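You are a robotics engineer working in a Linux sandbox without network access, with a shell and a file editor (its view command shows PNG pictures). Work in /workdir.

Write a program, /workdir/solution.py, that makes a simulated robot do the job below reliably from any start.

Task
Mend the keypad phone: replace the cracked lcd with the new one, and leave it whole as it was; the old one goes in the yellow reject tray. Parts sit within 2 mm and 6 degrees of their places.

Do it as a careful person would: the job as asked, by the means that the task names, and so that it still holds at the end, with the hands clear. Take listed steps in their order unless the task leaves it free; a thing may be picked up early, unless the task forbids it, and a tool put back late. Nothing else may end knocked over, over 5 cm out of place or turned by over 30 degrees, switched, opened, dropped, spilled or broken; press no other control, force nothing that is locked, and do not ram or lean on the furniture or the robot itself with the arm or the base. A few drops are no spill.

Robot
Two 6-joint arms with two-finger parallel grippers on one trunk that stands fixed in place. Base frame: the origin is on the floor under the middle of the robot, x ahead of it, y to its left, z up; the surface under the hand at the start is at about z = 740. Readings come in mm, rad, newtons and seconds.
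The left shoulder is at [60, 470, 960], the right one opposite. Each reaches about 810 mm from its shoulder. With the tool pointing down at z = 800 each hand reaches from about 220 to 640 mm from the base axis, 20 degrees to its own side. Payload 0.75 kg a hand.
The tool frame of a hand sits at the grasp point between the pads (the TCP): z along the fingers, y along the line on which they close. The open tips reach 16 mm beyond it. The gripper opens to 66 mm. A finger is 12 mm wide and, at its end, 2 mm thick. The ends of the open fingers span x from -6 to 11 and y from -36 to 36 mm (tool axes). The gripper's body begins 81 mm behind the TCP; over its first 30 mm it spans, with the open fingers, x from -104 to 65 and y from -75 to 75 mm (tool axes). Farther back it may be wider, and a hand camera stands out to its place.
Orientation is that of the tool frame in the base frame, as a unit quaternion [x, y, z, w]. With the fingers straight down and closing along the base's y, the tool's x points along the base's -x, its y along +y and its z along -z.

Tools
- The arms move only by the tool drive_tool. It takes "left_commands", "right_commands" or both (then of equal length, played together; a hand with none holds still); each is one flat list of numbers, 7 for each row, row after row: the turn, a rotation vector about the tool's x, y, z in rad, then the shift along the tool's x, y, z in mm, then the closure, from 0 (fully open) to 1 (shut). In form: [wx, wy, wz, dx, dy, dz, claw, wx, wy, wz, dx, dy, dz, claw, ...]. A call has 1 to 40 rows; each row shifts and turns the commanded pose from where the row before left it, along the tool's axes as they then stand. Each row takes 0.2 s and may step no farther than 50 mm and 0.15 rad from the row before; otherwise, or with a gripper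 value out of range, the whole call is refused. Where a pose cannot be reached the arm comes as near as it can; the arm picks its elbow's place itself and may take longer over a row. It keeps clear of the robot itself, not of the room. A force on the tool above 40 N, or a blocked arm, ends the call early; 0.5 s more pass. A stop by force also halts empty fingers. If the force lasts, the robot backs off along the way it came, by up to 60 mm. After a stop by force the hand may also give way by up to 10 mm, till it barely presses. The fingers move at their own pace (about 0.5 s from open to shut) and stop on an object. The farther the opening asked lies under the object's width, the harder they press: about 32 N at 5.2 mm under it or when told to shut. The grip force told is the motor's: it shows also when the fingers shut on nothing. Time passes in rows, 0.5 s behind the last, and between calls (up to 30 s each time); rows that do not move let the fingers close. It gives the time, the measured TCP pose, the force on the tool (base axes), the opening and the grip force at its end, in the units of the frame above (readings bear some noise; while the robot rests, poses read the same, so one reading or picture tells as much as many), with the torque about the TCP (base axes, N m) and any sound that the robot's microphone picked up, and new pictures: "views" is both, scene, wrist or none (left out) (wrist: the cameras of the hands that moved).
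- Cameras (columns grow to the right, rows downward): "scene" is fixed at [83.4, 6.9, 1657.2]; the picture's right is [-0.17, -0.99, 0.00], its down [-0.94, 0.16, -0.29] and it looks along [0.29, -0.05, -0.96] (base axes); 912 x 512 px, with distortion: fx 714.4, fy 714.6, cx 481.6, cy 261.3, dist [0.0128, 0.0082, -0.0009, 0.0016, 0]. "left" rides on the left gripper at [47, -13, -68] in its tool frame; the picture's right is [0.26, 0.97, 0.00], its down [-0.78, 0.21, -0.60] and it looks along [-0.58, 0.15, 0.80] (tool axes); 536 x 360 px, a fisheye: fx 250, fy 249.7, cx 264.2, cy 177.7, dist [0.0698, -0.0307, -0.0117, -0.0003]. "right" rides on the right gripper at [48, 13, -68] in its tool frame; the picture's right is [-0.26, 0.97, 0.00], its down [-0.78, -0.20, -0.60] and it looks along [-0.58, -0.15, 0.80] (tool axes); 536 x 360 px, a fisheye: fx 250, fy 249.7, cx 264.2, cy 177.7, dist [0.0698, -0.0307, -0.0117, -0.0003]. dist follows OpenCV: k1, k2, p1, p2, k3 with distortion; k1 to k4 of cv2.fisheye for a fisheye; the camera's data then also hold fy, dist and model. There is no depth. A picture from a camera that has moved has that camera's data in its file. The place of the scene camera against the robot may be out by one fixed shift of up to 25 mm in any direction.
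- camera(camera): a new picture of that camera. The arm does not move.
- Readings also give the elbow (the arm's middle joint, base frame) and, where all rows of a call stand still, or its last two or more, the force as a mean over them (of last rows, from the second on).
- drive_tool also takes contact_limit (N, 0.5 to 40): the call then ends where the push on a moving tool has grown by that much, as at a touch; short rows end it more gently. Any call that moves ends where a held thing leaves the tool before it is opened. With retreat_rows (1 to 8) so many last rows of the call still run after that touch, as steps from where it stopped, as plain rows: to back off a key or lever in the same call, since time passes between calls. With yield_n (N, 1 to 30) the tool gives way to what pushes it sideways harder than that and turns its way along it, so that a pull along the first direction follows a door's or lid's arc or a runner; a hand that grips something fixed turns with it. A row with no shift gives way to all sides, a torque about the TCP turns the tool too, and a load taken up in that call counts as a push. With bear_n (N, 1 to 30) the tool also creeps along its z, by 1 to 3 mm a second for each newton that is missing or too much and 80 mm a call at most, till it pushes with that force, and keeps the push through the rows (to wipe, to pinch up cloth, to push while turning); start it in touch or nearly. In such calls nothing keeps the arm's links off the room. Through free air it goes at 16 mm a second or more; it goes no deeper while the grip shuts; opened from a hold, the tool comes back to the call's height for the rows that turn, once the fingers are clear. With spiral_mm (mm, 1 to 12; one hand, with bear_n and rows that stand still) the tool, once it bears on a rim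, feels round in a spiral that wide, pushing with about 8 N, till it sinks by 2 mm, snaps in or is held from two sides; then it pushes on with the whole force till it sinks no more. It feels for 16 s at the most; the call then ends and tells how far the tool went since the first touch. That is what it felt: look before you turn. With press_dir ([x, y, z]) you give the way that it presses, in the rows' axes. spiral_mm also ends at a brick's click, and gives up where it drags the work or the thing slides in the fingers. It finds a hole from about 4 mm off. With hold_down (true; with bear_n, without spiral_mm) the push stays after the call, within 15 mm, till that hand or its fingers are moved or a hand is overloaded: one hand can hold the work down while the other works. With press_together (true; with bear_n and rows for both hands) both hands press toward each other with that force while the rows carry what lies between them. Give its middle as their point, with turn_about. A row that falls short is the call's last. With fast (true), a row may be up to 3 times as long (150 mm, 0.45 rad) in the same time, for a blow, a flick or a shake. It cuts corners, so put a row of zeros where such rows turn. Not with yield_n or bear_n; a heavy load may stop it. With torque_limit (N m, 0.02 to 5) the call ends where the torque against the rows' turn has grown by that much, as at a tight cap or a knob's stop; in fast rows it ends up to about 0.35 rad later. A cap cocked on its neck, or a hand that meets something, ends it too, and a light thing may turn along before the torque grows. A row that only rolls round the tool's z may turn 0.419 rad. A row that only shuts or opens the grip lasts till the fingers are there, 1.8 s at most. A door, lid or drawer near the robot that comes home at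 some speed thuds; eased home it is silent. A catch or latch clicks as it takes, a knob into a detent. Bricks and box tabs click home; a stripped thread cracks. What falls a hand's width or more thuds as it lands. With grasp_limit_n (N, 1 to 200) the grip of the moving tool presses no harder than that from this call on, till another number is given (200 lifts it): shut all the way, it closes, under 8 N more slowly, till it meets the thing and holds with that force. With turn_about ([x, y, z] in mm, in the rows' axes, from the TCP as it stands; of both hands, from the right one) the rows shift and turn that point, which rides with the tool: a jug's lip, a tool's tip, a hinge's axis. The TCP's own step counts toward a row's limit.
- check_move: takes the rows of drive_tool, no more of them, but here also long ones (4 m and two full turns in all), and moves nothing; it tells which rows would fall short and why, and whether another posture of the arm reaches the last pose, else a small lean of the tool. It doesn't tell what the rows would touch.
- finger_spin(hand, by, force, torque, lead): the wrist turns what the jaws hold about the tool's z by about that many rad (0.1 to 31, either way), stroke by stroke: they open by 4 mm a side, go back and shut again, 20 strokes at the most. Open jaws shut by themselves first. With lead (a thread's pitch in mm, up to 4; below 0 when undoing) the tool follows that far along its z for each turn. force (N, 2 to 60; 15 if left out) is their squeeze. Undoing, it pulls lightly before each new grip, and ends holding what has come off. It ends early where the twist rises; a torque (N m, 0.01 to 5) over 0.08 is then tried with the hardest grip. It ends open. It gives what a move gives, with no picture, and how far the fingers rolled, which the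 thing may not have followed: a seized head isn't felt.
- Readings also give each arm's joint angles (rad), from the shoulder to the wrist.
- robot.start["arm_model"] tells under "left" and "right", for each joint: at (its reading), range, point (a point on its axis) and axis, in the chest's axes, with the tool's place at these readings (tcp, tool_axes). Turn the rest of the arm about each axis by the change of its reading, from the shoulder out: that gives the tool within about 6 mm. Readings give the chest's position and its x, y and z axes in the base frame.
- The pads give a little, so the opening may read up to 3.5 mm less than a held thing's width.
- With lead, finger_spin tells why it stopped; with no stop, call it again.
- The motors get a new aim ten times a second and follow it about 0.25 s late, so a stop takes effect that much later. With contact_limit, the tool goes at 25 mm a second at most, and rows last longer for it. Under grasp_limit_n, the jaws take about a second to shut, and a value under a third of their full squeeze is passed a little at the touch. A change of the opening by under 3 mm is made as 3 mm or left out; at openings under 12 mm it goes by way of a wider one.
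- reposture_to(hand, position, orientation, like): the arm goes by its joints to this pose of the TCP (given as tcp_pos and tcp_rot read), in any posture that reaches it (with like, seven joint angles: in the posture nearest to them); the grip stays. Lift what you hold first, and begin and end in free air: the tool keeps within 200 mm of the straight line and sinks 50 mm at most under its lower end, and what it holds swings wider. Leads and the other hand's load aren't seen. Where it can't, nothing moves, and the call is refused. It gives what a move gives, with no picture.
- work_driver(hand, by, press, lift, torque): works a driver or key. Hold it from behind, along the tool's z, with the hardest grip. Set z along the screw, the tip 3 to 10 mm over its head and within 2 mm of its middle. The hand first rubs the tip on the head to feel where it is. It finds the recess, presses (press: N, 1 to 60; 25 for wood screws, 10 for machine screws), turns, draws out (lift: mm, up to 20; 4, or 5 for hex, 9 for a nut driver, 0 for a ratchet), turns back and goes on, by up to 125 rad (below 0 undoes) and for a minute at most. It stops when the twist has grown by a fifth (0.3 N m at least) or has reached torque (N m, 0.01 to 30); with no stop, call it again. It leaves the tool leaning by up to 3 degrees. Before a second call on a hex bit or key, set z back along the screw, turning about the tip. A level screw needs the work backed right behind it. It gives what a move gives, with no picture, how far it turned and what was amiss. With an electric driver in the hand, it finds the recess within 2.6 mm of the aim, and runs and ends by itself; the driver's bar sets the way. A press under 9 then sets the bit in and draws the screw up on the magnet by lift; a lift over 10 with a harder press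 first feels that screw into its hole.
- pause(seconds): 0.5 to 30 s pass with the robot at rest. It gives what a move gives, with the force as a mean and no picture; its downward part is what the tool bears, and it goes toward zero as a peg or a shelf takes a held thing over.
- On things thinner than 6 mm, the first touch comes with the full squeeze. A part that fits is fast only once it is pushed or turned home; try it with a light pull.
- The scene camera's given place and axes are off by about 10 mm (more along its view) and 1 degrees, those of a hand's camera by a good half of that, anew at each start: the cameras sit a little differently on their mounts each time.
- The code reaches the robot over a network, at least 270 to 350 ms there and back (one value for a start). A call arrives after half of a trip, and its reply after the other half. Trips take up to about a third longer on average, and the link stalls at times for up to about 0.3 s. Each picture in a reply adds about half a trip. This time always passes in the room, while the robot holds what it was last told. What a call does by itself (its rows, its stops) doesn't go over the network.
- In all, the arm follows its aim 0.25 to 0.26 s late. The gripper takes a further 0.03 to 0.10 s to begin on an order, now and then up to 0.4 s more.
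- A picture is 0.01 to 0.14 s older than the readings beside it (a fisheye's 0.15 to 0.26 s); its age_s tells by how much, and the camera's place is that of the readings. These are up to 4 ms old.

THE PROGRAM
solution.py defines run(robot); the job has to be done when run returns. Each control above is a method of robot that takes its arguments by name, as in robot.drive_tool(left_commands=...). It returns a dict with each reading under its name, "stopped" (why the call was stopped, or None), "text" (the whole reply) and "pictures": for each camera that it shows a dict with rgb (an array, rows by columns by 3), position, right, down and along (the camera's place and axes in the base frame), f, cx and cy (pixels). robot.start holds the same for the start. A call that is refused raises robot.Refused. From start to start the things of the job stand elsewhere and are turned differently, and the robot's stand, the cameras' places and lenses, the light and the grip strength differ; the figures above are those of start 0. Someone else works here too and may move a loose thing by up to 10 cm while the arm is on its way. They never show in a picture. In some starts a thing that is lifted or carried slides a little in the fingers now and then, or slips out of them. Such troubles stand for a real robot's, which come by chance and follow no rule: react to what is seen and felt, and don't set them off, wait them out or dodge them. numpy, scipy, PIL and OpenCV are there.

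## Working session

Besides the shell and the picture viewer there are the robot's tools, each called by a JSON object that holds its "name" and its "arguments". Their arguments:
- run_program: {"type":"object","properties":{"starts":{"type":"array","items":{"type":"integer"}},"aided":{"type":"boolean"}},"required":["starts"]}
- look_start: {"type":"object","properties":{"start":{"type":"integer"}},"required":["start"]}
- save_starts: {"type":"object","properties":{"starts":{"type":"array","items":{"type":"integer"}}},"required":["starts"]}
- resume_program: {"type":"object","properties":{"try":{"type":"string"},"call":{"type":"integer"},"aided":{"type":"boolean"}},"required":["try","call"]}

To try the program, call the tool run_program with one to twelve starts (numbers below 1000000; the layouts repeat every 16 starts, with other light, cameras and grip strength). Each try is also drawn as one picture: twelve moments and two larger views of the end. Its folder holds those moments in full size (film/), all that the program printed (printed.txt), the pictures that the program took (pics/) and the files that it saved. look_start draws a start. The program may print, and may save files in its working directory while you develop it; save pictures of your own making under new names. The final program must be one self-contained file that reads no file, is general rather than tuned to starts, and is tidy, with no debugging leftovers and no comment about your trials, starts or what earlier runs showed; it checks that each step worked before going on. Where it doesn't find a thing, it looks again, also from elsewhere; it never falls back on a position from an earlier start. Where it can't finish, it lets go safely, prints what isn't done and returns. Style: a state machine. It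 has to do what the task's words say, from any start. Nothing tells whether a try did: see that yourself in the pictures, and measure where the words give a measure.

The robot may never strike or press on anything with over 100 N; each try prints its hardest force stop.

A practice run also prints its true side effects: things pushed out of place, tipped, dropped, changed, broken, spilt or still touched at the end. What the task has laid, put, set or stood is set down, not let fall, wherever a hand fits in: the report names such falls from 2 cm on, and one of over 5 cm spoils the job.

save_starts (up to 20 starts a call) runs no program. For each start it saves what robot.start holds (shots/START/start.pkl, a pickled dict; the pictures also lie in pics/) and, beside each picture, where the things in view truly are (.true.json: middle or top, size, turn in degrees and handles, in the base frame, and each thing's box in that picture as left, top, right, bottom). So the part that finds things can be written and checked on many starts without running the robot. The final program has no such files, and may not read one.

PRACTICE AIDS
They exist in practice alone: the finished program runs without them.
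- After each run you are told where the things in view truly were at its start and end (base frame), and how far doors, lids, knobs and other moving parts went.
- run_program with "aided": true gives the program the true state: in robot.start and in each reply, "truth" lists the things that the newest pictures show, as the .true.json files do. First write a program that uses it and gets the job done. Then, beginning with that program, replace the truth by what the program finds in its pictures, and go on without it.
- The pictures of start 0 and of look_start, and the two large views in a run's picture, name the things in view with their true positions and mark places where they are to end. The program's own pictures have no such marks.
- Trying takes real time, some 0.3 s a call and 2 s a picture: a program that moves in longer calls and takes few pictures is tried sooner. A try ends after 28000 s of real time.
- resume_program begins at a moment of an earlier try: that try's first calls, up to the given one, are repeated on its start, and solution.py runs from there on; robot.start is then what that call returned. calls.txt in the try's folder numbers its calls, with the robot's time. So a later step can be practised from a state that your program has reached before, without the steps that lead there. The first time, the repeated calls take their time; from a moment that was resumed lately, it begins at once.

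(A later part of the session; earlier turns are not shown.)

```bash
cd /workdir; cat src/a_geo.py src/b_pic.py src/e_hand.py
```

```text
"""Replace the cracked LCD of a keypad phone.

The job is a state machine (State, Job and run, at the end of the file): the fascia and the key mat
come off and are parked, the cracked LCD goes into the tray, and the new LCD, the mat and the fascia
go in. Each step is checked by sight, sound or force, and is begun again if it did not work.

The arms' readings are some millimetres and degrees off, so each hand works by what its own camera
shows: edge models of the things are fitted to the pictures, and a part goes back to the pose that
the same hand, in the same posture, saw its seat at. Lengths are in mm, and poses are 4 x 4 matrices.
"""

import re
from collections import Counter
from contextlib import suppress
from enum import Enum
from functools import partial

import cv2
import numpy as np
from scipy.spatial.transform import Rotation

# ---------------------------------------------------------------- rigid poses

UP = np.array([0.0, 0.0, 1.0])


def pose(rot=None, pos=(0.0, 0.0, 0.0)):
    out = np.eye(4)
    if rot is not None:
        out[:3, :3] = rot
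    out[:3, 3] = pos
    return out


def shift(x=0.0, y=0.0, z=0.0):
    return pose(pos=(x, y, z))


def turn(axis, degrees):
    return pose(Rotation.from_euler(axis, degrees, degrees=True).as_matrix())


def inverse(t):
    return pose(t[:3, :3].T, -t[:3, :3].T @ t[:3, 3])


def apply(t, points):
    return np.asarray(points, float) @ t[:3, :3].T + t[:3, 3]


def apply_each(poses, points):
    return points @ poses[:, :3, :3].transpose(0, 2, 1) + poses[:, None, :3, 3]


def from_twist(v):
    """The pose with rotation vector v[:3] and position v[3:]."""
    return pose(Rotation.from_rotvec(v[:3]).as_matrix(), v[3:])


def to_twist(t):
    return np.r_[Rotation.from_matrix(t[:3, :3]).as_rotvec(), t[:3, 3]]


def gap(goal, now):
    """Turn and shift from one pose to another, in base axes."""
    return np.r_[Rotation.from_matrix(goal[:3, :3] @ now[:3, :3].T).as_rotvec(),
                 goal[:3, 3] - now[:3, 3]]


def moved(t, v):
    """A pose after a turn about its own origin and a shift, in base axes."""
    return pose(Rotation.from_rotvec(v[:3]).as_matrix() @ t[:3, :3], t[:3, 3] + v[3:])


def raised(t, height):
    return shift(z=height) @ t


def yaw_of(t):
    return np.degrees(np.arctan2(t[1, 0], t[0, 0]))


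def lean_of(t):
    """Degrees between a pose's z and the z of the frame it is given in."""
    return np.degrees(np.arccos(np.clip(t[2, 2], -1.0, 1.0)))


def lying(x, y, z, yaw):
    return shift(x, y, z) @ turn('z', yaw)


def levelled(t):
    return lying(*t[:3, 3], yaw_of(t))


def with_height(t, z):
    return raised(t, z - t[2, 3])


def apart(a, b):
    """The level distance between two poses."""
    return np.hypot(*(a[:2, 3] - b[:2, 3]))


def within(points, place, size, margin):
    """Which of the points lie over a rectangle of this size, widened by a margin, at this place."""
    return (np.abs(apply(inverse(levelled(place)), points)[..., :2]) < np.array(size) / 2 + margin).all(-1)


def wrapped(degrees):
    return (degrees + 180.0) % 360.0 - 180.0


def grid(xs, ys, z=0.0):
    return np.stack(np.meshgrid(xs, ys, z), -1).reshape(-1, 3)


def unit(v):
    return v / (np.linalg.norm(v, axis=-1, keepdims=True) + 1e-12)


# ------------------------------------------------------------------- pictures

class Picture:
    """A picture with its lens, and the camera's pose in the base frame."""

    def __init__(self, data, camera=None):
        self.rgb = cv2.GaussianBlur(np.asarray(data['rgb'], np.float32), (0, 0), 0.6)
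        self.focal = np.array([data['f'], data.get('fy', data['f'])], float)
        self.centre = np.array([data['cx'], data['cy']], float)
        self.dist = np.r_[np.asarray(data.get('dist', []), float), np.zeros(5)]
        self.fisheye = data.get('model') == 'fisheye'
        if camera is None:
            u, _, v = np.linalg.svd(np.array([data['right'], data['down'], data['along']], float).T)
            camera = pose(u @ v, data['position'])
        self.camera = camera
        height, width = self.rgb.shape[:2]
        self.clear = np.zeros((height, width), np.uint8)
        self.clear[3:-3, 3:-3] = 1
        if self.fisheye:
            v, u = np.ogrid[:height, :width]
            self.clear[np.hypot(u - self.centre[0], v - self.centre[1]) > 1.02 * self.focal[0]] = 0

    def pixels(self, points):
        """Pixels of points given in the camera's frame."""
        p, k = np.asarray(points, float), self.dist
        if self.fisheye:
            r = np.hypot(p[..., 0], p[..., 1]) + 1e-9
            t = np.minimum(np.arctan2(r, p[..., 2]), 1.35)
            t2 = t * t
            xy = p[..., :2] * (t * (1 + t2 * (k[0] + t2 * (k[1] + t2 * (k[2] + t2 * k[3])))) / r)[..., None]
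        else:
            depth = np.maximum(p[..., 2], 1.0)
            a, b = np.clip(p[..., 0] / depth, -2, 2), np.clip(p[..., 1] / depth, -2, 2)
            r2 = a * a + b * b
            s = 1 + r2 * (k[0] + r2 * (k[1] + r2 * k[4]))
            xy = np.stack([a * s + 2 * k[2] * a * b + k[3] * (r2 + 2 * a * a),
                           b * s + k[2] * (r2 + 2 * b * b) + 2 * k[3] * a * b], -1)
        return xy * self.focal + self.centre

    def project(self, points):
        """Pixels of points given in the base frame."""
        return self.pixels(apply(inverse(self.camera), points))

    def in_line(self, place, z):
        """The point at a height that lies in line with the camera and a place."""
        eye = self.camera[:3, 3]
        return eye + (place[:3, 3] - eye) * (z - eye[2]) / (place[2, 3] - eye[2])

    def hide(self, points, margin=3):
        """Mark the convex hull of these base-frame points as hiding what lies behind."""
        points = np.asarray(points, float)
        between = [(1 - a) * points[:, None] + a * points[None] for a in (0.0, 0.25, 0.5)]
        hull = cv2.convexHull(np.round(self.project(np.reshape(between, (-1, 3)))).astype(np.int32))
        cv2.fillConvexPoly(self.clear, hull, 0)
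        cv2.polylines(self.clear, [hull], True, 0, 2 * margin + 1)

    def is_clear(self, uv):
        height, width = self.clear.shape
        u = np.clip(np.round(uv[..., 0]).astype(int), 0, width - 1)
        v = np.clip(np.round(uv[..., 1]).astype(int), 0, height - 1)
        return self.clear[v, u] > 0

    def colours(self, points):
        """The colours seen at base-frame points, and which of them are in view."""
        uv = self.project(points)
        return sample(self.rgb, uv), self.is_clear(uv)


def sample(image, uv):
    """Bilinear samples of an image at an array of pixels of any shape."""
    flat = uv.reshape(-1, 2).astype(np.float32)
    count = len(flat)
    flat = np.vstack([flat, np.zeros((-count % 512, 2), np.float32)]).reshape(-1, 512, 2)
    out = cv2.remap(image, flat[..., 0], flat[..., 1], cv2.INTER_LINEAR, borderMode=cv2.BORDER_REPLICATE)
    return out.reshape((-1,) + image.shape[2:])[:count].reshape(uv.shape[:-1] + image.shape[2:])


def find_edges(image, uv, normal, tint, reach):
    """Along each normal: the offset and height of the steepest fall of the tinted value."""
    steps = np.arange(-reach - 1.5, reach + 1.51, 0.5)
    side = normal[:, ::-1] * [1, -1]
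    line = uv[:, None] + steps[None, :, None] * normal[:, None]
    colours = sum(sample(image, line + a * side[:, None]) for a in (-1, 0, 1)) / 3
    profile = np.einsum('nkc,nc->nk', colours, tint)
    fall = (profile[:, :-4] - profile[:, 4:] + profile[:, 1:-3] - profile[:, 3:-1]) / 1.5
    steps = steps[2:-2]
    peak = np.zeros(fall.shape, bool)
    peak[:, 1:-1] = (fall[:, 1:-1] >= fall[:, :-2]) & (fall[:, 1:-1] >= fall[:, 2:])
    merit = np.where(peak, np.sqrt(np.maximum(fall, 0)) * np.exp(-0.5 * (steps / reach) ** 2), 0)
    at = np.clip(merit.argmax(1), 1, len(steps) - 2)
    rows = np.arange(len(uv))
    a, b, c = fall[rows, at - 1], fall[rows, at], fall[rows, at + 1]
    offset = steps[at] + 0.5 * np.clip(0.5 * (a - c) / np.minimum(a - 2 * b + c, -1e-6), -1, 1)
    return offset, np.where(peak[rows, at], b, 0)


# ------------------------------------------------------------------ the hands

FULL_OPENING = 66.0
TIP = np.array([3.6, 0.0, 16.0])          # middle of the fingers' ends, tool frame
TIP_WIDTH = 10.0
WRIST = np.array([0.0, 0.0, -200.0, 1.0])  # where the wrist's axes meet, tool frame
DOWN = pose(np.diag([-1.0, 1.0, -1.0]))
PALM = np.array([0.0, 0.0, -110.0, 1.0])   # middle of the gripper's body, tool frame
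NEAREST = 256.0                           # any nearer, and the gripper's body meets the trunk
REACH, MOST_ROLL = 582.0, 150.0           # mm from shoulder to wrist; degrees that the hand turns either way
JOINTS = [0, 1, 3, 4, 5, 6]
ROW_MM, ROW_RAD = 30.0, 0.12
MOST_CALLS = 2000
BLOCKED = 4.5                             # N of load that tell that something is in the way
FREE_AIR = TABLE + 80.0                   # above this height of the TCP, the fingers touch nothing
SHOULDER_PLAY = 0.030                     # rad of command that friction takes when the shoulder turns round


def finger_edges(opening):
    """The outline of the two fingers' ends, as the hand's camera sees it (tool frame)."""
    parts = []
    for s in (-1.0, 1.0):
        y = s * opening / 2
        for a, b, out in (((8.91, y + s * 3.1, 13.83), (14.61, y + s * 14.8, -14.07), (1, s, 0)),
                          ((-2.0, y + s * 0.15, 13.83), (-11.92, y + s * 2.86, -14.07), (-1, -s, 0)),
                          ((6.53, y - s * 0.05, 15.94), (0.7, y - s * 0.05, 15.98), (0, -s, 0))):
            parts.append(segment(a, b, unit(np.array(out, float)), -BRIGHT, spacing=2.3 if out[0] else 1.0))
    return sum(parts[1:], parts[0])


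def finger_hulls(opening):
    """Convex pieces that cover the fingers (tool frame)."""
    tip = [(8.5, 0, 16), (8.5, 2.3, 16), (-1.3, 0, 16), (-1.3, 2.3, 16)]
    middle = [(17, 0, -25), (17, 19.5, -25), (-16, 3, -25), (-16, 19.5, -25)]
    knuckle = [(24, 0, -36), (24, 24, -36), (26, 0, -46), (26, 26, -46), (20, 0, -65), (20, 30, -65),
               (-28, 4, -60), (-28, 30, -60)]
    return [(np.array(piece, float) + (0, opening / 2, 0)) * (1, s, 1)
            for s in (-1, 1) for piece in (tip + middle, middle + knuckle)]


class Stuck(Exception):
    """A step did not work, and the job can't go on."""


class Mishap(Exception):
    """A step did not work, and is worth starting again."""


class Hand:
    """One arm: its readings, its commanded pose, and moves that allow for the joints' friction."""

    def __init__(self, robot, side):
        self.robot, self.side = robot, side
        self.model = robot.start['arm_model'][side]
        self.chest = pose(np.array(robot.start['chest axes'], float).T, robot.start['chest position'])
        self.shoulder = apply(self.chest, self.model['point'][1])
        self.snapped = False
        self.part = self.hold = self.grasp = self.picture = None
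        self.take(robot.start)
        self.command = self.pose.copy()
        self.calls = 0
        self.adrift = False
        self.trail, self.weight, self.deeper = np.zeros(6), 2.5, 0.0
        self.claw = 1.0 - min(self.opening / FULL_OPENING, 1.0)
        self.mount = inverse(self.pose) @ Picture(robot.start['pictures'][side]).camera

    def take(self, reply):
        key = self.side + '_'
        self.reply = reply
        for sound in re.findall('snap|pop', ' '.join(re.findall('heard:(.*)', reply['text']))):
            self.snapped = sound == 'snap'
        self.pose = pose(Rotation.from_quat(reply[key + 'tcp_rot']).as_matrix(), reply[key + 'tcp_pos'])
        self.angles = np.array(reply[key + 'joint angles'], float)[JOINTS]
        self.opening = reply[key + 'opening']
        self.grip = reply[key + 'finger_force']
        self.wrench = np.r_[reply[key + 'ft_torque'], reply[key + 'contact_force']]

    def kinematics(self, angles):
        """The tool's pose and Jacobian at these joint angles."""
        t, axes, points = self.chest, [], []
        for j, angle in zip(JOINTS, angles):
            axis, point = unit(np.array(self.model['axis'][j], float)), np.array(self.model['point'][j], float)
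            axes.append(t[:3, :3] @ axis)
            points.append(apply(t, point))
            rot = Rotation.from_rotvec(axis * (angle - self.model['at'][j])).as_matrix()
            t = t @ pose(rot, point - rot @ point)
        tool = t @ pose(Rotation.from_matrix(np.array(self.model['tool_axes'], float).T).as_matrix(),
                        self.model['tcp'])
        return tool, np.vstack([np.transpose(axes), np.cross(axes, tool[:3, 3] - np.array(points)).T])

    def strain(self, tools):
        """For one or many tool poses: how far the arm is stretched (mm), and how far the hand is rolled (degrees)."""
        arm = (tools @ WRIST)[..., :3] - self.shoulder
        facing = np.arctan2(-tools[..., 0, 1], tools[..., 1, 1])
        return np.linalg.norm(arm, axis=-1), wrapped(np.degrees(facing - np.arctan2(arm[..., 1], arm[..., 0])))

    def leaned(self, tool):
        """A pose, leaned toward the shoulder as far as the arm needs to reach it."""
        for _ in range(40):
            if self.strain(tool)[0] <= REACH:
                return tool
            axis = unit(np.cross(tool[:3, 2], tool[:3, 3] - self.shoulder))
            tool = moved(tool, np.r_[0.015 * axis, 0.0, 0.0, 0.0])
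        raise Mishap('the %s arm does not reach there' % self.side)

    def drive(self, goals, still=0, speed=ROW_MM, **options):
        """Lead the commanded pose through these poses, then stand for some rows."""
        rows, at = [], self.command
        for goal in goals:
            step = gap(goal, at)
            count = int(max(1, np.ceil(np.linalg.norm(step[3:]) / speed), np.ceil(np.linalg.norm(step[:3]) / ROW_RAD)))
            for _ in range(count):
                ahead = moved(at, step / count)
                rows.append(list(to_twist(inverse(at) @ ahead)) + [self.claw])
                at = ahead
        rows += [[0.0] * 6 + [self.claw]] * still
        self.calls += 1
        if len(rows) > 120 or self.calls > MOST_CALLS:
            raise Stuck('the %s arm has moved more than the job should take' % self.side)
        self.command = at
        for first in range(0, len(rows), 40):
            flat = [float(v) for row in rows[first:first + 40] for v in row]
            self.take(self.robot.drive_tool(**{self.side + '_commands': flat}, **options))
            if self.reply['stopped'] or 'out of reach' in self.reply['text']:
                self.command, self.adrift = self.pose.copy(), True
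                break
        if self.part and self.opening < self.grasp.handle(self.part).width - 6.0:
            part, self.part = self.part, None
            part.has_fallen(self.pose @ self.hold)
            raise Mishap('the %s slipped out of the fingers' % part.name)
        if self.adrift:
            raise Mishap('the %s arm was stopped on its way' % self.side)

    def anchor(self):
        """In free air: make the commanded pose known again, after a call that was cut short."""
        self.command, self.adrift = self.pose.copy(), False
        with suppress(self.robot.Refused):
            self.take(self.robot.reposture_to(
                hand=self.side, position=self.pose[:3, 3].tolist(),
                orientation=Rotation.from_matrix(self.pose[:3, :3]).as_quat().tolist(),
                like=[float(a) for a in self.reply[self.side + '_joint angles']]))

    def set_opening(self, width, **options):
        self.claw = float(np.clip(1.0 - width / FULL_OPENING, 0.0, 1.0))
        self.drive([], still=5, **options)

    def travel(self, *goals):
        """A long move. It ends some millimetres off, and up to 15 mm low unless it ends downward."""
        self.drive([moved(goal, self.trail) for goal in goals], still=1)

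    def fly(self, goal, floor, lane=np.inf):
        """Go to a pose or above it, no lower than a floor. It crosses at the nearer end's x, or at a lane's."""
        start, end = (self.leaned(with_height(t, max(t[2, 3], floor))) for t in (self.pose, goal))
        way = [start] if self.pose[2, 3] < floor - 5.0 else []
        if apart(start, end) > 60.0 or np.linalg.norm(gap(end, start)[:3]) > 1.0:
            lane = max(min(start[0, 3], end[0, 3], lane), NEAREST + 20.0)
            first, last = (shift(x=lane - t[0, 3]) @ t for t in (start, end))
            middle = moved(first, gap(last, first) / 2)
            if abs((self.strain(first)[1] + self.strain(last)[1]) / 2 - self.strain(middle)[1]) > 90.0:
                middle = moved(middle, np.r_[np.pi * UP, 0.0, 0.0, 0.0])
            way += [self.leaned(t) for t in (first, middle, last)]
        self.travel(*way, end)

    def glide(self, step, height):
        """A short level move, at a height."""
        start = raised(self.command, height - self.pose[2, 3])
        self.drive([start, shift(*step) @ start], still=1, speed=15.0)

    def land(self, goal):
        """Come down on a pose from above, and note how the arm trails and feels if it sank freely."""
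        aim = moved(goal, self.trail)
        self.drive([raised(aim, 24.0), raised(aim, 12.0), aim], still=1)
        if self.load() < BLOCKED or self.pose[2, 3] > FREE_AIR:
            self.trail, self.weight = gap(self.command, self.pose), self.wrench[5]

    def sink(self, goal, margin=0.6):
        """Creep down to a pose's height, steering toward it; False where something is in the way."""
        for _ in range(20):
            miss = gap(goal, self.pose)
            left, off = -miss[5], np.hypot(miss[3], miss[4])
            if self.load() > BLOCKED or left < margin:
                return self.load() <= BLOCKED
            step = 0.6 * miss
            step[:3] -= np.clip(step[:3], -0.003, 0.003)
            step[3:5] *= max(1.0 - 0.3 / (off + 1e-6), 0.0)
            step[5] = -np.clip(0.4 * left, 0.7, 5.0)
            self.drive([moved(self.command, step)], still=1)
        return False

    def steer(self, goal, gain, slack, rise, stride=1.2):
        """One small step: up or down by so much, and sideways toward a pose that is more than the slack away."""
        miss = gap(goal, self.pose)
        off = np.hypot(*miss[3:5])
        sideways = unit(miss[3:5]) * np.clip(gain * (off - slack), 0.0, stride)
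        self.drive([moved(self.command, np.r_[miss[:3] * (0.3, 0.3, 0.7), sideways, rise])], still=1)

    def load(self):
        """How hard something holds the hand up (N)."""
        return self.wrench[5] - self.weight

    def touch_down(self, most):
        """Go on down till something bears the hand; tell whether it did within so many mm."""
        lowest = self.pose[2, 3] - most
        for _ in range(int(most) + 8):
            if self.load() > 5.0:
                return True
            if self.pose[2, 3] < lowest:
                break
            self.drive([raised(self.command, -1.5)], still=1)
        return False

    def slackened(self, share):
        """The command that holds the hand where it is, with this share of the shoulder's friction turned round."""
        jacobian = self.kinematics(self.angles)[1]
        return moved(self.pose, self.trail + jacobian[:, 1] * share * SHOULDER_PLAY * np.sign(jacobian[5, 1]))

    def ease(self):
        """Stop pressing on things."""
        self.drive([self.slackened(0.15)], still=1)

    def lift(self, height, speed=8.0):
        """Straight up. The shoulder has to turn round first, or the wrist would swing the fingers aside."""
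        start = self.slackened(1.0)
        self.drive([start, raised(start, height)], still=1, speed=speed)

    def let_go(self, back_off=0.0):
        """Open without dragging the part, and rise off it."""
        part, self.part = self.part, None
        part.pose = self.pose @ self.hold
        self.ease()
        self.set_opening(min(self.grasp.handle(part).width + 11.0, FULL_OPENING))
        if back_off:
            self.drive([self.command @ shift(z=-back_off)], still=1, speed=10.0)
        self.lift(20.0)

    def look(self):
        self.drive([], still=1, views='wrist')
        self.picture = Picture(self.reply['pictures'][self.side], self.pose @ self.mount)
        return self.picture

    def masked(self, picture):
        """The hand's newest picture, without its fingers and what they hold."""
        for hull in finger_hulls(self.opening):
            picture.hide(apply(self.pose, hull))
        if self.part:
            picture.hide(apply(self.pose @ self.hold, self.part.hull()))
            picture.hide(apply(self.pose @ self.hold, self.part.model.edges.point[::4]))
        return picture

    def calibrate(self):
        """Find how the camera sits on the hand, from the outline of the fingers."""
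        views = []
        for width in (42.0, FULL_OPENING):
            self.set_opening(width)
            self.drive([], still=1, views='wrist')
            views.append((Picture(self.reply['pictures'][self.side], np.eye(4)), finger_edges(self.opening)))
        fit = fit_mount(views, self.mount)
        self.mount = inverse(fit.pose)
        return fit


def fit_mount(views, given):
    """The tool's pose in the camera's frame."""
    guess = inverse(given)
    starts = best_guesses(*views[-1], spread_around(np.eye(4), 17.0, 1.0, depths=np.arange(-28, 29, 4.0)) @ guess)
    fits = [refine(views, s, np.array([0.5, 0.5, 0.5, 20, 20, 20]), prior=guess) for s in starts]
    return max(fits, key=lambda fit: fit.count)


class Grasp:
    """A way to hold things: with which hand, by how many degrees turned, how far leaning, and how far off the middle.

    With a tilt below 0 the hand leans to the side of its camera.
    """

    def __init__(self, hand, flip, tilt, off=(0.0, 0.0, 0.0)):
        self.hand, self.flip, self.tilt = hand, flip, tilt
        self.tool = turn('z', flip) @ shift(*off) @ DOWN @ turn('y', tilt) @ shift(*-TIP)

    def handle(self, part):
        if self.flip % 180:
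            return part.ends
        return part.flange if part.flange and part.model is part.back else part.sides

    def upright(self):
        return Grasp(self.hand, self.flip, 0)

    def on(self, place, depth=0.0):
        """The tool's pose with the fingers' lowest corners so far under the top of a thing at this place."""
        return place @ shift(z=TIP_WIDTH / 2 * abs(np.sin(np.radians(self.tilt))) - depth) @ self.tool

    def cost(self, places, margin=10.0):
        """How awkward the grasp is at one or many places; infinite where the arm does not reach."""
        tools = np.asarray(places) @ self.tool
        stretch, roll = self.hand.strain(tools)
        cost = abs(self.tilt) + np.abs(roll) / 8.0 + np.interp(stretch, (500.0, 568.0, 668.0), (0.0, 7.0, 67.0))
        return np.where((stretch < REACH - margin) & (np.abs(roll) < MOST_ROLL - margin)
                        & ((tools @ PALM)[..., 0] > NEAREST + margin), cost, np.inf)
```

```bash
cd /workdir; sed -n 1,340p src/f_job.py
```

```text
# ------------------------------------------------------ looking, picking, placing

STANDS = (shift(z=-70.0), shift(50.0, 0.0, -120.0), shift(25.0, 0.0, -50.0), shift(-15.0, 45.0, -120.0),
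          shift(-15.0, -45.0, -120.0))    # tool poses for looking at a thing, from the pose that grasps it
CLOSE, ROUGH, WIDE = (4.0, 3.0, 2.0), (9.0, 8.0, 8.0), (25.0, 10.0, 8.0)   # doubt in mm, degrees and mm of depth
CARRY_HEIGHT = TABLE + 36.0 + 28.0        # of a carried part's underside; the phone's top is 36 mm up
PHONE, HOLDER = (114.0, 50.0), (200.0, 56.0)
LOW = 14.0                                # parts cross the holder's edge no higher than this over their seats
TURN_OVER = (26, -78)                     # the hand's tilt before and after it turns a part over
LEVEL_HAND = 64.0                         # height of the TCP at which a nearly level hand clears what is under it
FOLDED = 348.0                            # least distance from shoulder to wrist for a nearly level hand
UNDER_HAND = grid(np.arange(-230.0, -50.0, 15.0), np.arange(-75.0, 76.0, 15.0))   # what it covers, from the part
LOOKOUTS = ((330.0, 130.0, 960.0, -20.0), (290.0, 130.0, 960.0, 5.0), (330.0, 290.0, 920.0, -10.0),
            (330.0, 60.0, 880.0, -15.0), (260.0, 160.0, 880.0, 0.0))


class Bench:
    """The hands and the things, with the skills that the job is made of."""

    def __init__(self, robot):
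        self.robot = robot
        self.hands = [Hand(robot, side) for side in ('left', 'right')]
        self.grasps = [Grasp(hand, flip, tilt)
                       for hand in self.hands for flip in (0, 180) for tilt in range(0, -25, -4)]
        self.things = self.fascia, self.mat, self.cracked, self.new, self.tray = new_things()
        self.phone = self.board = None

    # -- moving about

    def aside(self, hand, x, y, z, tilt=0.0):
        """Take a hand to a pose on its own side."""
        goal = shift(x, y * np.sign(hand.shoulder[1]), z) @ DOWN @ turn('y', tilt)
        if np.linalg.norm(gap(goal, hand.pose)[3:]) > 30.0:
            hand.fly(goal, CARRY_HEIGHT + 40.0)

    def rest(self, hand):
        self.aside(hand, 230.0, 430.0, 1030.0)

    def make_way(self, hand):
        for other in self.hands:
            if other is not hand:
                self.rest(other)

    def off_phone(self):
        """The step from over the phone to beside its holder, on the robot's side."""
        across = levelled(self.phone)[:3, 1]
        return -60.0 * np.sign(across[0]) * across

    def obstacles(self, part):
        """Pose, footprint and height of everything known but the part."""
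        board = [] if self.board is None else [(self.board, self.new.footprint, self.new.top - self.new.height - TABLE)]
        return [(self.phone, HOLDER, self.fascia.top - TABLE)] + board + [
            (t.pose, t.footprint, np.clip(t.pose[2, 3] - TABLE, t.height, 22.0))
            for t in self.things if t is not part and t.pose is not None and apart(t.pose, self.phone) > 40.0]

    def carry(self, hand, place):
        """Take the held part to above a place, over as few things as may be; tell the tool's pose there."""
        part, start, end = hand.part, hand.pose[:3, 3], place[:3, 3]

        def passed_over(lane):
            corners = [start, (lane, *start[1:]), (lane, *end[1:]), end]
            legs = [np.linspace(a, b, 2 + int(np.linalg.norm(np.subtract(a, b)) / 4.0))
                    for a, b in zip(corners, corners[1:])]
            return sum(0.5 + sum(height * within(np.vstack(legs), at, size, part.width / 2 + 12.0)
                                 for at, size, height in self.obstacles(part)))

        goal = place @ inverse(hand.hold)
        lanes = min(start[0], end[0]) - np.arange(0.0, 100.0, 10.0)
        lane = min(np.maximum(lanes, NEAREST + 20.0), key=passed_over)
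        hand.fly(goal, goal[2, 3] + CARRY_HEIGHT - apply(place, part.hull())[:, 2].min(), lane)
        return goal

    # -- looking

    def overviews(self):
        """Pictures of the whole table: from the scene camera, then from the hands."""
        for hand in self.hands:
            self.rest(hand)
        yield Picture(self.robot.camera(camera='scene')['pictures']['scene'])
        for hand in self.hands:
            hand.set_opening(16.0)
        for lookout in LOOKOUTS:
            for hand in self.hands:
                self.make_way(hand)
                self.aside(hand, *lookout)
                yield hand.masked(hand.look())

    def candidates(self, thing, picture, centre, radius, leans=LEVEL):
        """The fits of a thing round a point, leaving out its pictures on the leaflet, and things that look like it."""
        surface, ring = Surface(picture), thing.rim(max(12.0, 45.0 - thing.width / 2))
        known = [t for t in (self.phone, thing.pose) if t is not None]
        white = [(self.phone, PHONE)] + [(t.pose, t.footprint) for t in self.things
                                         if t is not thing and t.pose is not None and t.model is t.back]

        def may_be(model, place):
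            if model is thing.back and any(within(picture.in_line(place, at[2, 3]), at, size, 0.0)
                                           for at, size in white):
                return False
            return any(apart(place, t) < 60.0 for t in known) or not surface.is_paper(apply(levelled(place), ring))

        fits = [fit for model in thing.looks
                for fit in model.search(picture, centre, radius, leans, partial(may_be, model))]
        for twin in self.things:
            if fits and twin is not thing and twin.front is thing.front and twin.pose is not None:
                nearest = min(fits, key=lambda fit: apart(fit.pose, twin.pose)).pose
                if apart(nearest, twin.pose) < min(70.0, np.inf if thing.pose is None else apart(nearest, thing.pose)):
                    return [fit for fit in fits if apart(fit.pose, nearest) > 20.0]
        return fits

    def survey(self, *things):
        """Find roughly where those of the things are whose place is not known."""
        missing = [thing for thing in things if thing.pose is None]
        for picture in self.overviews() if missing else ():
            for thing in missing:
                fits = self.candidates(thing, picture, (420.0, 0.0, thing.top), 450.0)
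                if not fits and self.phone is not None:
                    fits = self.candidates(thing, picture, (*self.phone[:2, 3], thing.top), 200.0, LEANING)
                if fits:
                    best = max(fits, key=lambda fit: fit.merit)
                    thing.pose = lying(*picture.in_line(best.pose, thing.top), yaw_of(best.pose))
                    thing.model = best.model
            missing = [thing for thing in missing if thing.pose is None]
            if not missing:
                return
        if missing:
            raise Mishap('the %s was not found' % missing[0].name)

    def sight(self, thing, hand, doubt=CLOSE):
        """Look at a thing and put its pose right; tell how far off it was (infinite if it does not show)."""
        picture, before = hand.masked(hand.look()), thing.pose
        best = thing.model.locate(picture, before, *doubt)
        for leans, enough in ((LEVEL, 0.9 * len(thing.looks)), (LEANING, 0.7)):
            if not best.sound or (doubt is not CLOSE and best.share < enough):
                for fit in self.candidates(thing, picture, before[:3, 3], 150.0, leans):
                    if abs(fit.pose[2, 3] - TABLE - 20.0) < 40.0 and (not best.sound or fit.merit > 1.07 * best.merit):
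                        best = fit
        if not best.sound:
            return np.inf
        thing.pose, thing.model = best.pose, best.model
        if thing is self.tray and abs(wrapped(yaw_of(thing.pose) - yaw_of(before))) > 90.0:
            thing.pose = thing.pose @ turn('z', 180.0)
        return np.abs(apply(thing.pose, thing.hull()) - apply(before, thing.hull())).max()

    def view(self, thing, grasp=None):
        """Bring an empty hand over a thing and find it well, if need be from other stands; tell the hand."""
        self.survey(thing)
        grasp = grasp or min(self.grasps, key=lambda g: g.cost(levelled(thing.pose), -60.0))
        hand, stand = grasp.hand, 0
        self.make_way(hand)
        for _ in range(9):
            goal = hand.leaned(grasp.on(levelled(thing.pose)) @ STANDS[stand])
            goal = raised(shift(x=max(NEAREST - (goal @ PALM)[0], 0.0)) @ goal, max(TABLE + 62.0 - goal[2, 3], 0.0))
            hand.fly(raised(goal, 20.0), CARRY_HEIGHT + 30.0)
            if hand.opening < FULL_OPENING - 4.0:
                hand.set_opening(FULL_OPENING)
            hand.land(goal)
            off = self.sight(thing, hand, ROUGH)
            if off < 20.0 or (np.isfinite(off) and np.isinf(grasp.cost(levelled(thing.pose), -20.0))):
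                return hand
            stand += int(np.isinf(off))
            if stand == len(STANDS):
                break
        thing.pose = None if thing.home is None or self.phone is None else self.phone @ thing.home
        raise Mishap('the %s is not where it was' % thing.name)

    def approach(self, part, later):
        """View a part with the grasp that is handiest there and later on; tell it, or None if none will do."""
        self.survey(part)
        for margin in (4.0, 4.0, -20.0, 0.0):
            grasp = min(self.grasps, key=lambda g: g.cost(part.to_grasp(), margin) + later(g))
            if np.isfinite(grasp.cost(part.to_grasp(), margin) + later(grasp)):
                self.view(part, grasp)
                if lean_of(part.pose) > STEEP:
                    self.rescue(part)
                    raise Mishap('the %s leaned on something' % part.name)
                if np.isfinite(grasp.cost(part.pose, 0.0)):
                    return grasp
        if part.home is None and np.isinf([g.cost(part.pose, 8.0) for g in self.grasps]).all():
            self.rescue(part)
            raise Mishap('the %s lay where it was hard to reach' % part.name)
        return None

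    def check_hold(self, hand):
        """Look how the part sits in the fingers."""
        fit = hand.part.model.locate(hand.look(), hand.pose @ hand.hold, 4.0, 1.0, 2.0, (2, 8, 2, 5, 1, 3))
        if not fit.sound:
            raise Mishap('the %s sits badly in the fingers' % hand.part.name)
        hand.hold = inverse(hand.pose) @ fit.pose

    # -- picking

    def straddle(self, part, grasp):
        """Lower the open fingers on either side of a part, to the depth for its grasp."""
        hand, handle = grasp.hand, grasp.handle(part)
        hand.set_opening(handle.spread)
        hand.land(raised(grasp.on(part.pose), 13.0))
        if self.sight(part, hand) > 12.0:
            raise Mishap('the %s has moved' % part.name)
        depth, leeway = np.mean(handle.depths) + hand.deeper, np.ptp(handle.depths) / 2
        for _ in range(5):
            hand.land(raised(grasp.on(part.pose, depth), 9.0))
            if apart(grasp.on(part.pose, depth), hand.pose) > 2.5:
                continue
            for _ in range(3):
                free = hand.sink(grasp.on(part.pose, depth))
                if self.sight(part, hand) > 6.0:
                    raise Mishap('the %s has moved' % part.name)
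                miss = apply(inverse(part.pose) @ hand.pose, TIP) - apply(grasp.on(np.eye(4), depth), TIP)
                if miss[2] < leeway or not free:
                    break
            grounded = not free and part.model is part.back
            if (np.abs(miss) < (3.0, 2.2, leeway + 1.8 * grounded)).all():
                if grounded:
                    hand.ease()
                return
            hand.lift(14.0)
        raise Mishap('the fingers did not get round the %s' % part.name)

    def take(self, part, grasp):
        """Shut the fingers on a part that the hand is over, and lift it."""
        hand, handle = grasp.hand, grasp.handle(part)
        for _ in range(4):
            self.straddle(part, grasp)
            if part.seat is None:
                part.seat, part.grasp = part.pose, grasp
            hand.set_opening(0.0)
            if -3.8 < hand.opening - handle.width < 0.3:
                break
            hand.deeper = np.clip(hand.deeper + (0.6 if hand.opening < handle.width else -0.6), -1.8, 1.8)
            hand.set_opening(handle.spread)
            hand.lift(16.0)
        else:
            raise Mishap('the fingers did not close on the %s alone' % part.name)
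        hand.part, hand.hold, hand.grasp = part, inverse(hand.pose) @ part.pose, grasp
        start = hand.pose[2, 3]
        hand.lift(18.0)
        if hand.pose[2, 3] < start + 6.0:
            hand.travel(raised(hand.command, 12.0))
        if hand.pose[2, 3] < start + 6.0:
            hand.let_go()
            raise Mishap('the %s does not come off' % part.name)
        part.home, part.misses, part.drags = None, 0, 0
        if part.model is not part.back and lean_of(part.pose) < STEEP:
            part.show(part.front)

    def rescue(self, part):
        """Pinch a part that leans or is hard to reach in whatever way suits, and lay it down on the free table."""
        def awkwardness(grasp):
            slant = lean_of(grasp.on(part.pose) @ DOWN)
            cost = min(grasp.cost(part.pose, 10.0), grasp.cost(part.pose, -10.0) + 40.0)
            return cost + (slant ** 2 + (grasp.tilt - 15.0) ** 2) / 20.0 if slant < 45.0 else np.inf

        grasp = min((Grasp(hand, flip, tilt) for hand in self.hands
                     for flip in range(0, 360, 90) for tilt in range(-48, 49, 4)), key=awkwardness)
        if np.isinf(awkwardness(grasp)):
            part.pose = None
            raise Mishap('the %s seems to lie out of reach' % part.name)
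        hand = self.view(part, grasp.upright())
        if np.isfinite(awkwardness(grasp)):
            self.take(part, grasp)
            hand.grasp = grasp.upright()
            self.set_down(hand, self.free_spots(part, part.pose))

    def is_hemmed_in(self, part, picture):
        """Whether a loose part lies where the fingers don't get at its sides."""
        if part.home is not None or part.drags > 3:
            return False
        on_table = part.pose[2, 3] < TABLE + part.height + 6.0 and not any(
            within(part.pose[:3, 3], other.pose, other.footprint, 8.0)
            for other in (self.fascia, self.mat) if other is not part and other.pose is not None)
        if part.misses >= 2:
            return on_table or lean_of(part.pose) > 8.0
        return on_table and part.drags < 2 and Surface(picture).covered(apply(part.pose, part.finger_room(15.0))) > 2

    def draw_clear(self, part, grasp):
        """Put the shut fingers on a part, and draw it over the table to where it lies flat and free."""
        hand, start = grasp.hand, with_height(levelled(part.pose), TABLE + part.height)
        surface = Surface(hand.picture)
        hand.picture.hide(apply(part.pose, np.r_[part.hull(), part.model.edges.point[::4]]))

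        def in_the_way(step):
            end = shift(*step) @ start
            return (sum(surface.covered(apply(start, part.foot()) + share * step) for share in (0.2, 0.4, 0.7, 1.0))
                    + 3 * surface.covered(apply(end, part.finger_room(30.0))) + grasp.cost(end, 0.0) / 4
                    + 0.1 * np.linalg.norm(step) - 40.0 * unit(step) @ part.pose[:3, 2])

        step = min((apply(turn('z', angle), (length, 0.0, 0.0))
                    for angle in range(0, 360, 15) for length in (25.0, 40.0, 60.0, 85.0)), key=in_the_way)
        touch = grasp.on(levelled(part.pose))
        hand.set_opening(0.0)
        hand.land(raised(touch, 22.0))
        hand.sink(raised(touch, 4.0))
        hand.touch_down(14.0)
        goal = shift(*step) @ touch
        for _ in range(40):
            if apart(goal, hand.pose) < 3.0 or hand.pose[2, 3] < grasp.on(start, 12.0)[2, 3]:
                break
            load = hand.load()
            hand.steer(goal, 1.0, 0.0, np.clip(0.4 * (load - 7.0), -2.5, 1.0), 4.0 if load > 3.0 else 1.0)
        part.pose = with_height(levelled(hand.pose @ inverse(grasp.tool)), TABLE + part.height)
        hand.lift(25.0)

    def pick(self, part, grasp):
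        """Grasp a part that the hand is over, and lift it clear."""
        hand = grasp.hand
        if self.is_hemmed_in(part, hand.picture):
            part.misses, part.drags = 0, part.drags + 1
            self.draw_clear(part, grasp)
            raise Mishap('the %s was hemmed in and had to be drawn clear' % part.name)
        part.misses += 1
        self.take(part, grasp)
        if part is self.new and self.board is None:
            self.board = part.pose
        if within(part.pose[:3, 3], self.phone, HOLDER, 0.0):
            hand.glide(self.off_phone(), max(hand.pose[2, 3], grasp.on(part.pose)[2, 3] + LOW - 4.0))
        self.check_hold(hand)

    def fetch(self, part, later):
        """Pick a part up with a grasp whose later cost is finite; tell the hand.

        Where none of those reaches the part, it is first set down where one can take it over.
        """
        onward = [g for g in self.grasps if np.isfinite(later(g))]
        if not onward:
            raise Stuck('the place for the %s is out of reach' % part.name)
        for _ in range(3):
            grasp = self.approach(part, later)
            if grasp:
                self.pick(part, grasp)
                return grasp.hand
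            spots = self.free_spots(part, shift(self.phone[0, 3] - 85.0, 0.0))
            self.park(part, spots[np.any([np.isfinite(g.cost(spots, 14.0)) for g in onward], axis=0)])
        raise Mishap('the %s does not come within reach' % part.name)

    # -- placing

    def free_spots(self, part, near, yaws=(0.0, -50.0, 50.0), right=-250.0):
        """Poses on the table, no farther off than the phone, that keep clear of all things known; the best first."""
        points = grid(np.arange(self.phone[0, 3], NEAREST, -8.0), self.phone[1, 3] + np.arange(right, 251.0, 10.0),
                      TABLE + part.height)
```

```bash
cd /workdir; sed -n 341,664p src/f_job.py
```

```text
        spots, costs = [], []
        for yaw in yaws:
            spots.append(np.tile(turn('z', yaw_of(self.phone) + yaw), (len(points), 1, 1)))
            spots[-1][:, :3, 3] = points
            costs.append(np.hypot(*(points - near[:3, 3]).T[:2]) + 6.0 * (abs(yaw) % 180.0))
        spots = np.concatenate(spots)[np.argsort(np.concatenate(costs))]
        room = apply_each(spots, part.room())
        free, tight = (~np.any([within(room, place, size, margin).any(1) for place, size, _ in self.obstacles(part)], 0)
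                       for margin in (9.0, -3.0))
        return np.concatenate([spots[free], spots[tight & ~free]])

    def park(self, part, spots):
        """Move a part to the first of these spots that will do."""
        grasp = self.approach(part, lambda g: np.min(g.cost(spots, 14.0), initial=np.inf))
        if not grasp:
            raise Stuck('there is no room within reach for the %s' % part.name)
        self.pick(part, grasp)
        self.set_down(grasp.hand, spots)

    def set_down(self, hand, spots):
        """Put the held part on the first of these spots that the hand reaches and that shows bare."""
        part, surface = hand.part, Surface(hand.masked(hand.picture))
        spots = spots[np.isfinite(hand.grasp.cost(spots, 14.0))]
        if not len(spots):
            raise Stuck('there is no free spot for the %s' % part.name)
        spot = min(spots[:400], key=lambda s: max(surface.covered(apply(s, part.room())), 3))
        held = hand.pose @ hand.hold
        if lean_of(held) < 8.0:
            place = pose((turn('z', yaw_of(spot) - yaw_of(held)) @ held)[:3, :3], spot[:3, 3])
        else:
            place = hand.grasp.on(spot) @ hand.hold
            place = raised(place, TABLE - apply(place, part.hull())[:, 2].min())
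        self.lower(hand, self.carry(hand, place))

    def lower(self, hand, goal):
        """Bring the held part down till it is borne, and let go."""
        part = hand.part
        hand.land(raised(goal, 14.0))
        hand.sink(raised(goal, 5.0))
        if not hand.touch_down(16.0):
            raise Mishap('nothing bears the %s' % part.name)
        self.release(hand)

    def release(self, hand):
        """Let go, and see where the part lies."""
        part = hand.part
        hand.let_go()
        if np.isinf(self.sight(part, hand)):
            self.view(part, hand.grasp)

    def headroom(self, part, spots):
        """For each spot, the height of what lies under a nearly level hand there; infinite on unknown ground."""
        under = apply_each(spots, UNDER_HAND)
        heights = np.max([h * within(under, at, size, 5.0).any(1) for at, size, h in self.obstacles(part)], 0)
        known = (under[..., 0] > NEAREST - 56.0) & (under[..., 0] < self.phone[0, 3] + 90.0)
        return np.where(known.all(1), heights, np.inf)

    def turning_spots(self, part):
        """The hand that has the most room for turning a part over, and the spots for that, the best first."""
        spots = self.free_spots(part, part.pose, (0.0, 180.0, -20.0, 20.0, 160.0, 200.0), -400.0)
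        heights, costs = self.headroom(part, spots), []
        for hand in self.hands:
            start, end = (Grasp(hand, 0, tilt) for tilt in TURN_OVER)
            stretch, roll = hand.strain(spots @ end.tool)
            able = (stretch > FOLDED) & (np.abs(roll * np.sign(hand.shoulder[1]) + 65.0) < 50.0)
            costs.append(np.where(able & np.isfinite(start.cost(spots, 20.0)), heights, np.inf))
        hand, cost = min(zip(self.hands, costs), key=lambda c: (c[1].min(initial=np.inf), c[0].strain(part.pose)[0]))
        return hand, spots[np.argsort(cost, kind='stable')[:np.isfinite(cost).sum()]]

    def turn_over(self, part):
        """Lay a part that lies on its face where there is room, raise it past upright by one end, and let it tip."""
        hand, spots = self.turning_spots(part)
        self.fetch(part, lambda g: g.cost(spots[:1] @ turn('z', g.flip), 14.0).min(initial=np.inf)
                   if g.hand is hand else np.inf)
        grasp = hand.grasp.upright()
        self.set_down(hand, spots @ turn('z', grasp.flip))
        self.view(part, grasp)
        if part.model is not part.back:
            return
        start, end = (Grasp(hand, grasp.flip, tilt, (16.0, 0.0, -1.2)) for tilt in TURN_OVER)
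        spot = with_height(levelled(part.pose), TABLE)
        height = min(self.headroom(part, (spot @ turn('z', grasp.flip))[None])[0], self.fascia.top - TABLE)
        self.take(part, start)
        goal = with_height(end.on(spot), TABLE + height + LEVEL_HAND)
        hand.travel(with_height(hand.pose, goal[2, 3] + 20.0), raised(goal, 44.0))
        hand.land(raised(goal, 20.0))
        hand.sink(goal)
        hand.let_go(back_off=45.0)
        part.has_fallen(spot @ turn('z', 180.0))
        hand.travel(raised(hand.pose, 30.0), raised(grasp.on(spot), 110.0))

    def settle_in(self, hand, goal):
        """Slide the held part to its seat under a light load."""
        for _ in range(12):
            miss, load = gap(goal, hand.pose), hand.load()
            if hand.snapped or miss[5] > 1.0 or (load > 2.0 and np.hypot(*miss[3:5]) < 0.5):
                return
            hand.steer(goal, 1.0, 0.0, np.clip(0.35 * (load - 3.5), -1.0, 0.6))

    def press(self, hand, goal, push, stride):
        """Press ever harder at a pose; tell whether something snapped in or bore the full push."""
        for _ in range(30):
            if hand.snapped or hand.load() > push:
                return True
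            if hand.pose[2, 3] < goal[2, 3] - 3.0:
                break
            hand.steer(goal, 0.8, 0.3, -stride)
        return False

    def put_in(self, hand):
        """Put the held part in its seat, pressing as hard as the grip allows; tell whether it got there."""
        part = hand.part
        beside = raised(self.carry(hand, shift(*self.off_phone()) @ part.seat), LOW)
        hand.land(beside)
        hand.glide(-self.off_phone(), beside[2, 3] + 3.0)
        for _ in range(3):
            self.check_hold(hand)
            goal = part.seat @ inverse(hand.hold)
            hand.snapped = False
            hand.land(raised(goal, 12.0))
            hand.sink(raised(goal, 3.0))
            self.settle_in(hand, goal)
            pressed = self.press(hand, goal, min(part.push, 0.7 * hand.grip), 2.0 if part.snaps else 1.0)
            self.check_hold(hand)
            part.pose = hand.pose @ hand.hold
            if hand.snapped or (pressed and part.is_seated()):
                self.release(hand)
                return True
            hand.lift(16.0)
        return False

    def press_home(self, part, hand):
        """Press on the middle of a part that lies in its seat, with the shut fingers; tell whether it is home."""
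        touch = hand.grasp.on(part.pose @ shift(-2.0))
        hand.set_opening(0.0)
        hand.land(raised(touch, 12.0))
        hand.sink(raised(touch, 2.5))
        pressed = self.press(hand, touch, part.push, 2.5)
        hand.ease()
        hand.lift(20.0)
        hand.set_opening(part.sides.spread)
        return np.isfinite(self.sight(part, hand)) and (hand.snapped or (pressed and part.is_seated(0.4)))

    def lies_in_tray(self, part, picture):
        """Whether the tray shows all round a part."""
        yellow, in_view = self.tray.model.patches[0].shows(picture, apply(part.pose, part.rim(5.0))[None])
        return yellow.sum() > 0.7 * max(in_view.sum(), 10) and part.pose[2, 3] < self.tray.pose[2, 3]


# -------------------------------------------------------------------- the job

MOST_VISITS = 16


class State(Enum):
    PREPARE = 'get the hands ready'
    FIND = 'find the phone, the new LCD and the tray'
    FASCIA_OFF = 'take the fascia off'
    MAT_OFF = 'take the key mat off'
    NOTE_SEAT = 'see where the LCD sits'
    REJECT_LCD = 'put the cracked LCD in the tray'
    FIT_LCD = 'fit the new LCD'
    FIT_MAT = 'fit the key mat'
    FIT_FASCIA = 'fit the fascia'
    DONE = 'done'


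class Job(Bench):
    """One method for each state; it does that step and tells the next state."""

    def prepare(self):
        for hand in self.hands:
            hand.anchor()
            if hand.calibrate().share < 0.6:
                self.aside(hand, *LOOKOUTS[1])
                raise Mishap('the fingers do not show well')
        return State.FIND

    def find(self):
        self.survey(self.fascia, self.new, self.tray)
        for thing in (self.tray, self.new, self.fascia):
            self.view(thing)
        self.phone = self.fascia.pose
        for part in (self.mat, self.cracked):
            part.pose = self.phone @ part.home
        self.cracked.show(fitted_lcd_model())
        return State.FASCIA_OFF

    def put_aside(self, part):
        """Park a part on the side of the nearer hand, leaving the middle free for passing things over."""
        self.survey(part)
        grasp = part.grasp or min(self.grasps, key=lambda g: g.cost(part.pose, -20.0))
        spots = self.free_spots(part, shift(self.phone[0, 3] - 70.0, np.sign(grasp.hand.shoulder[1]) * 190.0))
        self.park(part, spots[np.isfinite(grasp.cost(spots, 14.0))])

    def fascia_off(self):
        self.put_aside(self.fascia)
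        return State.MAT_OFF

    def mat_off(self):
        self.put_aside(self.mat)
        return State.NOTE_SEAT if self.new.seat is None else State.FIT_LCD

    def note_seat(self):
        """Read the cracked LCD's pose in the grasp that will fit the new one, best one that reaches both."""
        grasp = (self.approach(self.cracked, lambda g: g.cost(self.new.pose) / 2)
                 or self.approach(self.cracked, lambda g: 0.0))
        if not grasp:
            raise Stuck('the phone is out of reach')
        self.straddle(self.cracked, grasp)
        self.cracked.seat = self.new.seat = self.cracked.pose
        self.new.grasp = grasp
        grasp.hand.lift(20.0)
        return State.REJECT_LCD

    def tray_places(self):
        floor = self.tray.pose @ shift(z=4.0 + self.cracked.height - self.tray.height)
        return np.array([floor @ turn('z', yaw) @ shift(-7.0) for yaw in range(0, 360, 15)])

    def carry_to_tray(self, hand):
        """Take the held part over the tray, wherever that is by now; tell the tool's pose that sets it down there."""
        for _ in range(4):
            places = self.tray_places()
            costs = hand.grasp.cost(places, -40.0)
            if np.isinf(costs.min()):
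                break
            goal = self.carry(hand, hand.leaned(places[costs.argmin()] @ inverse(hand.hold)) @ hand.hold)
            off = self.sight(self.tray, hand, WIDE)
            if np.isinf(off):
                hand.travel(hand.leaned(raised(hand.pose, 90.0)))
                if np.isinf(self.sight(self.tray, hand, WIDE)):
                    self.tray.pose = None
                    break
            elif off < 8.0:
                return goal
        raise Mishap('the tray is not where it was')

    def reject_lcd(self):
        part = self.cracked
        self.survey(part, self.tray)
        if apart(part.pose, self.tray.pose) < 75.0 and self.lies_in_tray(part, self.view(part).picture):
            return State.FIT_LCD
        places = self.tray_places()
        hand = self.fetch(part, lambda g: g.cost(places, -20.0).min())
        self.lower(hand, self.carry_to_tray(hand))
        if not self.lies_in_tray(part, hand.picture):
            raise Mishap('the cracked LCD is not in the tray')
        return State.FIT_LCD

    def fit(self, part):
        """Put a part into the phone; tell whether it went home."""
        if part.back in part.looks:
            self.view(part)
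        if part.model is part.back:
            self.turn_over(part)
            raise Mishap('the %s lay on its face' % part.name)
        hand = self.fetch(part, lambda g: 0.0 if g is part.grasp else np.inf)
        home = part.model is part.front and self.put_in(hand) and part.is_seated(2.2)
        if home and part.snaps and not hand.snapped:
            home = self.press_home(part, hand)
        if home and part.is_seated():
            return True
        print('The %s did not go home.' % part.name)
        self.recover()
        return False

    def fit_lcd(self):
        return State.FIT_MAT if self.fit(self.new) else State.FIT_LCD

    def fit_mat(self):
        return State.FIT_FASCIA if self.fit(self.mat) else State.FIT_MAT

    def fit_fascia(self):
        """If it does not go home, what lies under it is fitted anew."""
        return State.DONE if self.fit(self.fascia) else State.FASCIA_OFF

    def recover(self):
        """Get the hands free of what they touch, and set down what they hold."""
        for hand in self.hands:
            if hand.adrift:
                hand.anchor()
            if lean_of(hand.pose @ DOWN) > 60.0:
                hand.travel(raised(hand.pose @ turn('y', -TURN_OVER[1]), 50.0))
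            elif hand.pose[2, 3] < CARRY_HEIGHT + 10.0:
                hand.lift(25.0)
            if hand.part:
                hand.part.pose = None
                hand.look()
                self.set_down(hand, self.free_spots(hand.part, hand.pose))

    def withdraw(self):
        """Leave nothing in the hands, and take them clear."""
        for hand in self.hands:
            hand.calls = 0
        for _ in range(4):
            with suppress(Mishap, Stuck, self.robot.Refused):
                self.recover()
                break
        for hand in self.hands:
            with suppress(Mishap, Stuck, self.robot.Refused):
                if hand.part and hand.touch_down(120.0):
                    hand.let_go()
                self.rest(hand)


def run(robot):
    job, state, visits, shaken = Job(robot), State.PREPARE, Counter(), False
    while state is not State.DONE and visits[state] < MOST_VISITS:
        visits[state] += 1
        try:
            if shaken:
                job.recover()
                shaken = False
            state = getattr(job, state.name.lower())()
        except (Mishap, robot.Refused) as mishap:
            print('While trying to %s: %s.' % (state.value, mishap))
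            shaken = True
        except Stuck as stuck:
            print('Cannot %s: %s.' % (state.value, stuck))
            break
    job.withdraw()
    steps = list(State)
    left = [step.value for step in steps[steps.index(state):-1]]
    print('Not done: %s.' % '; '.join(left) if left else 'The phone is mended.')
```

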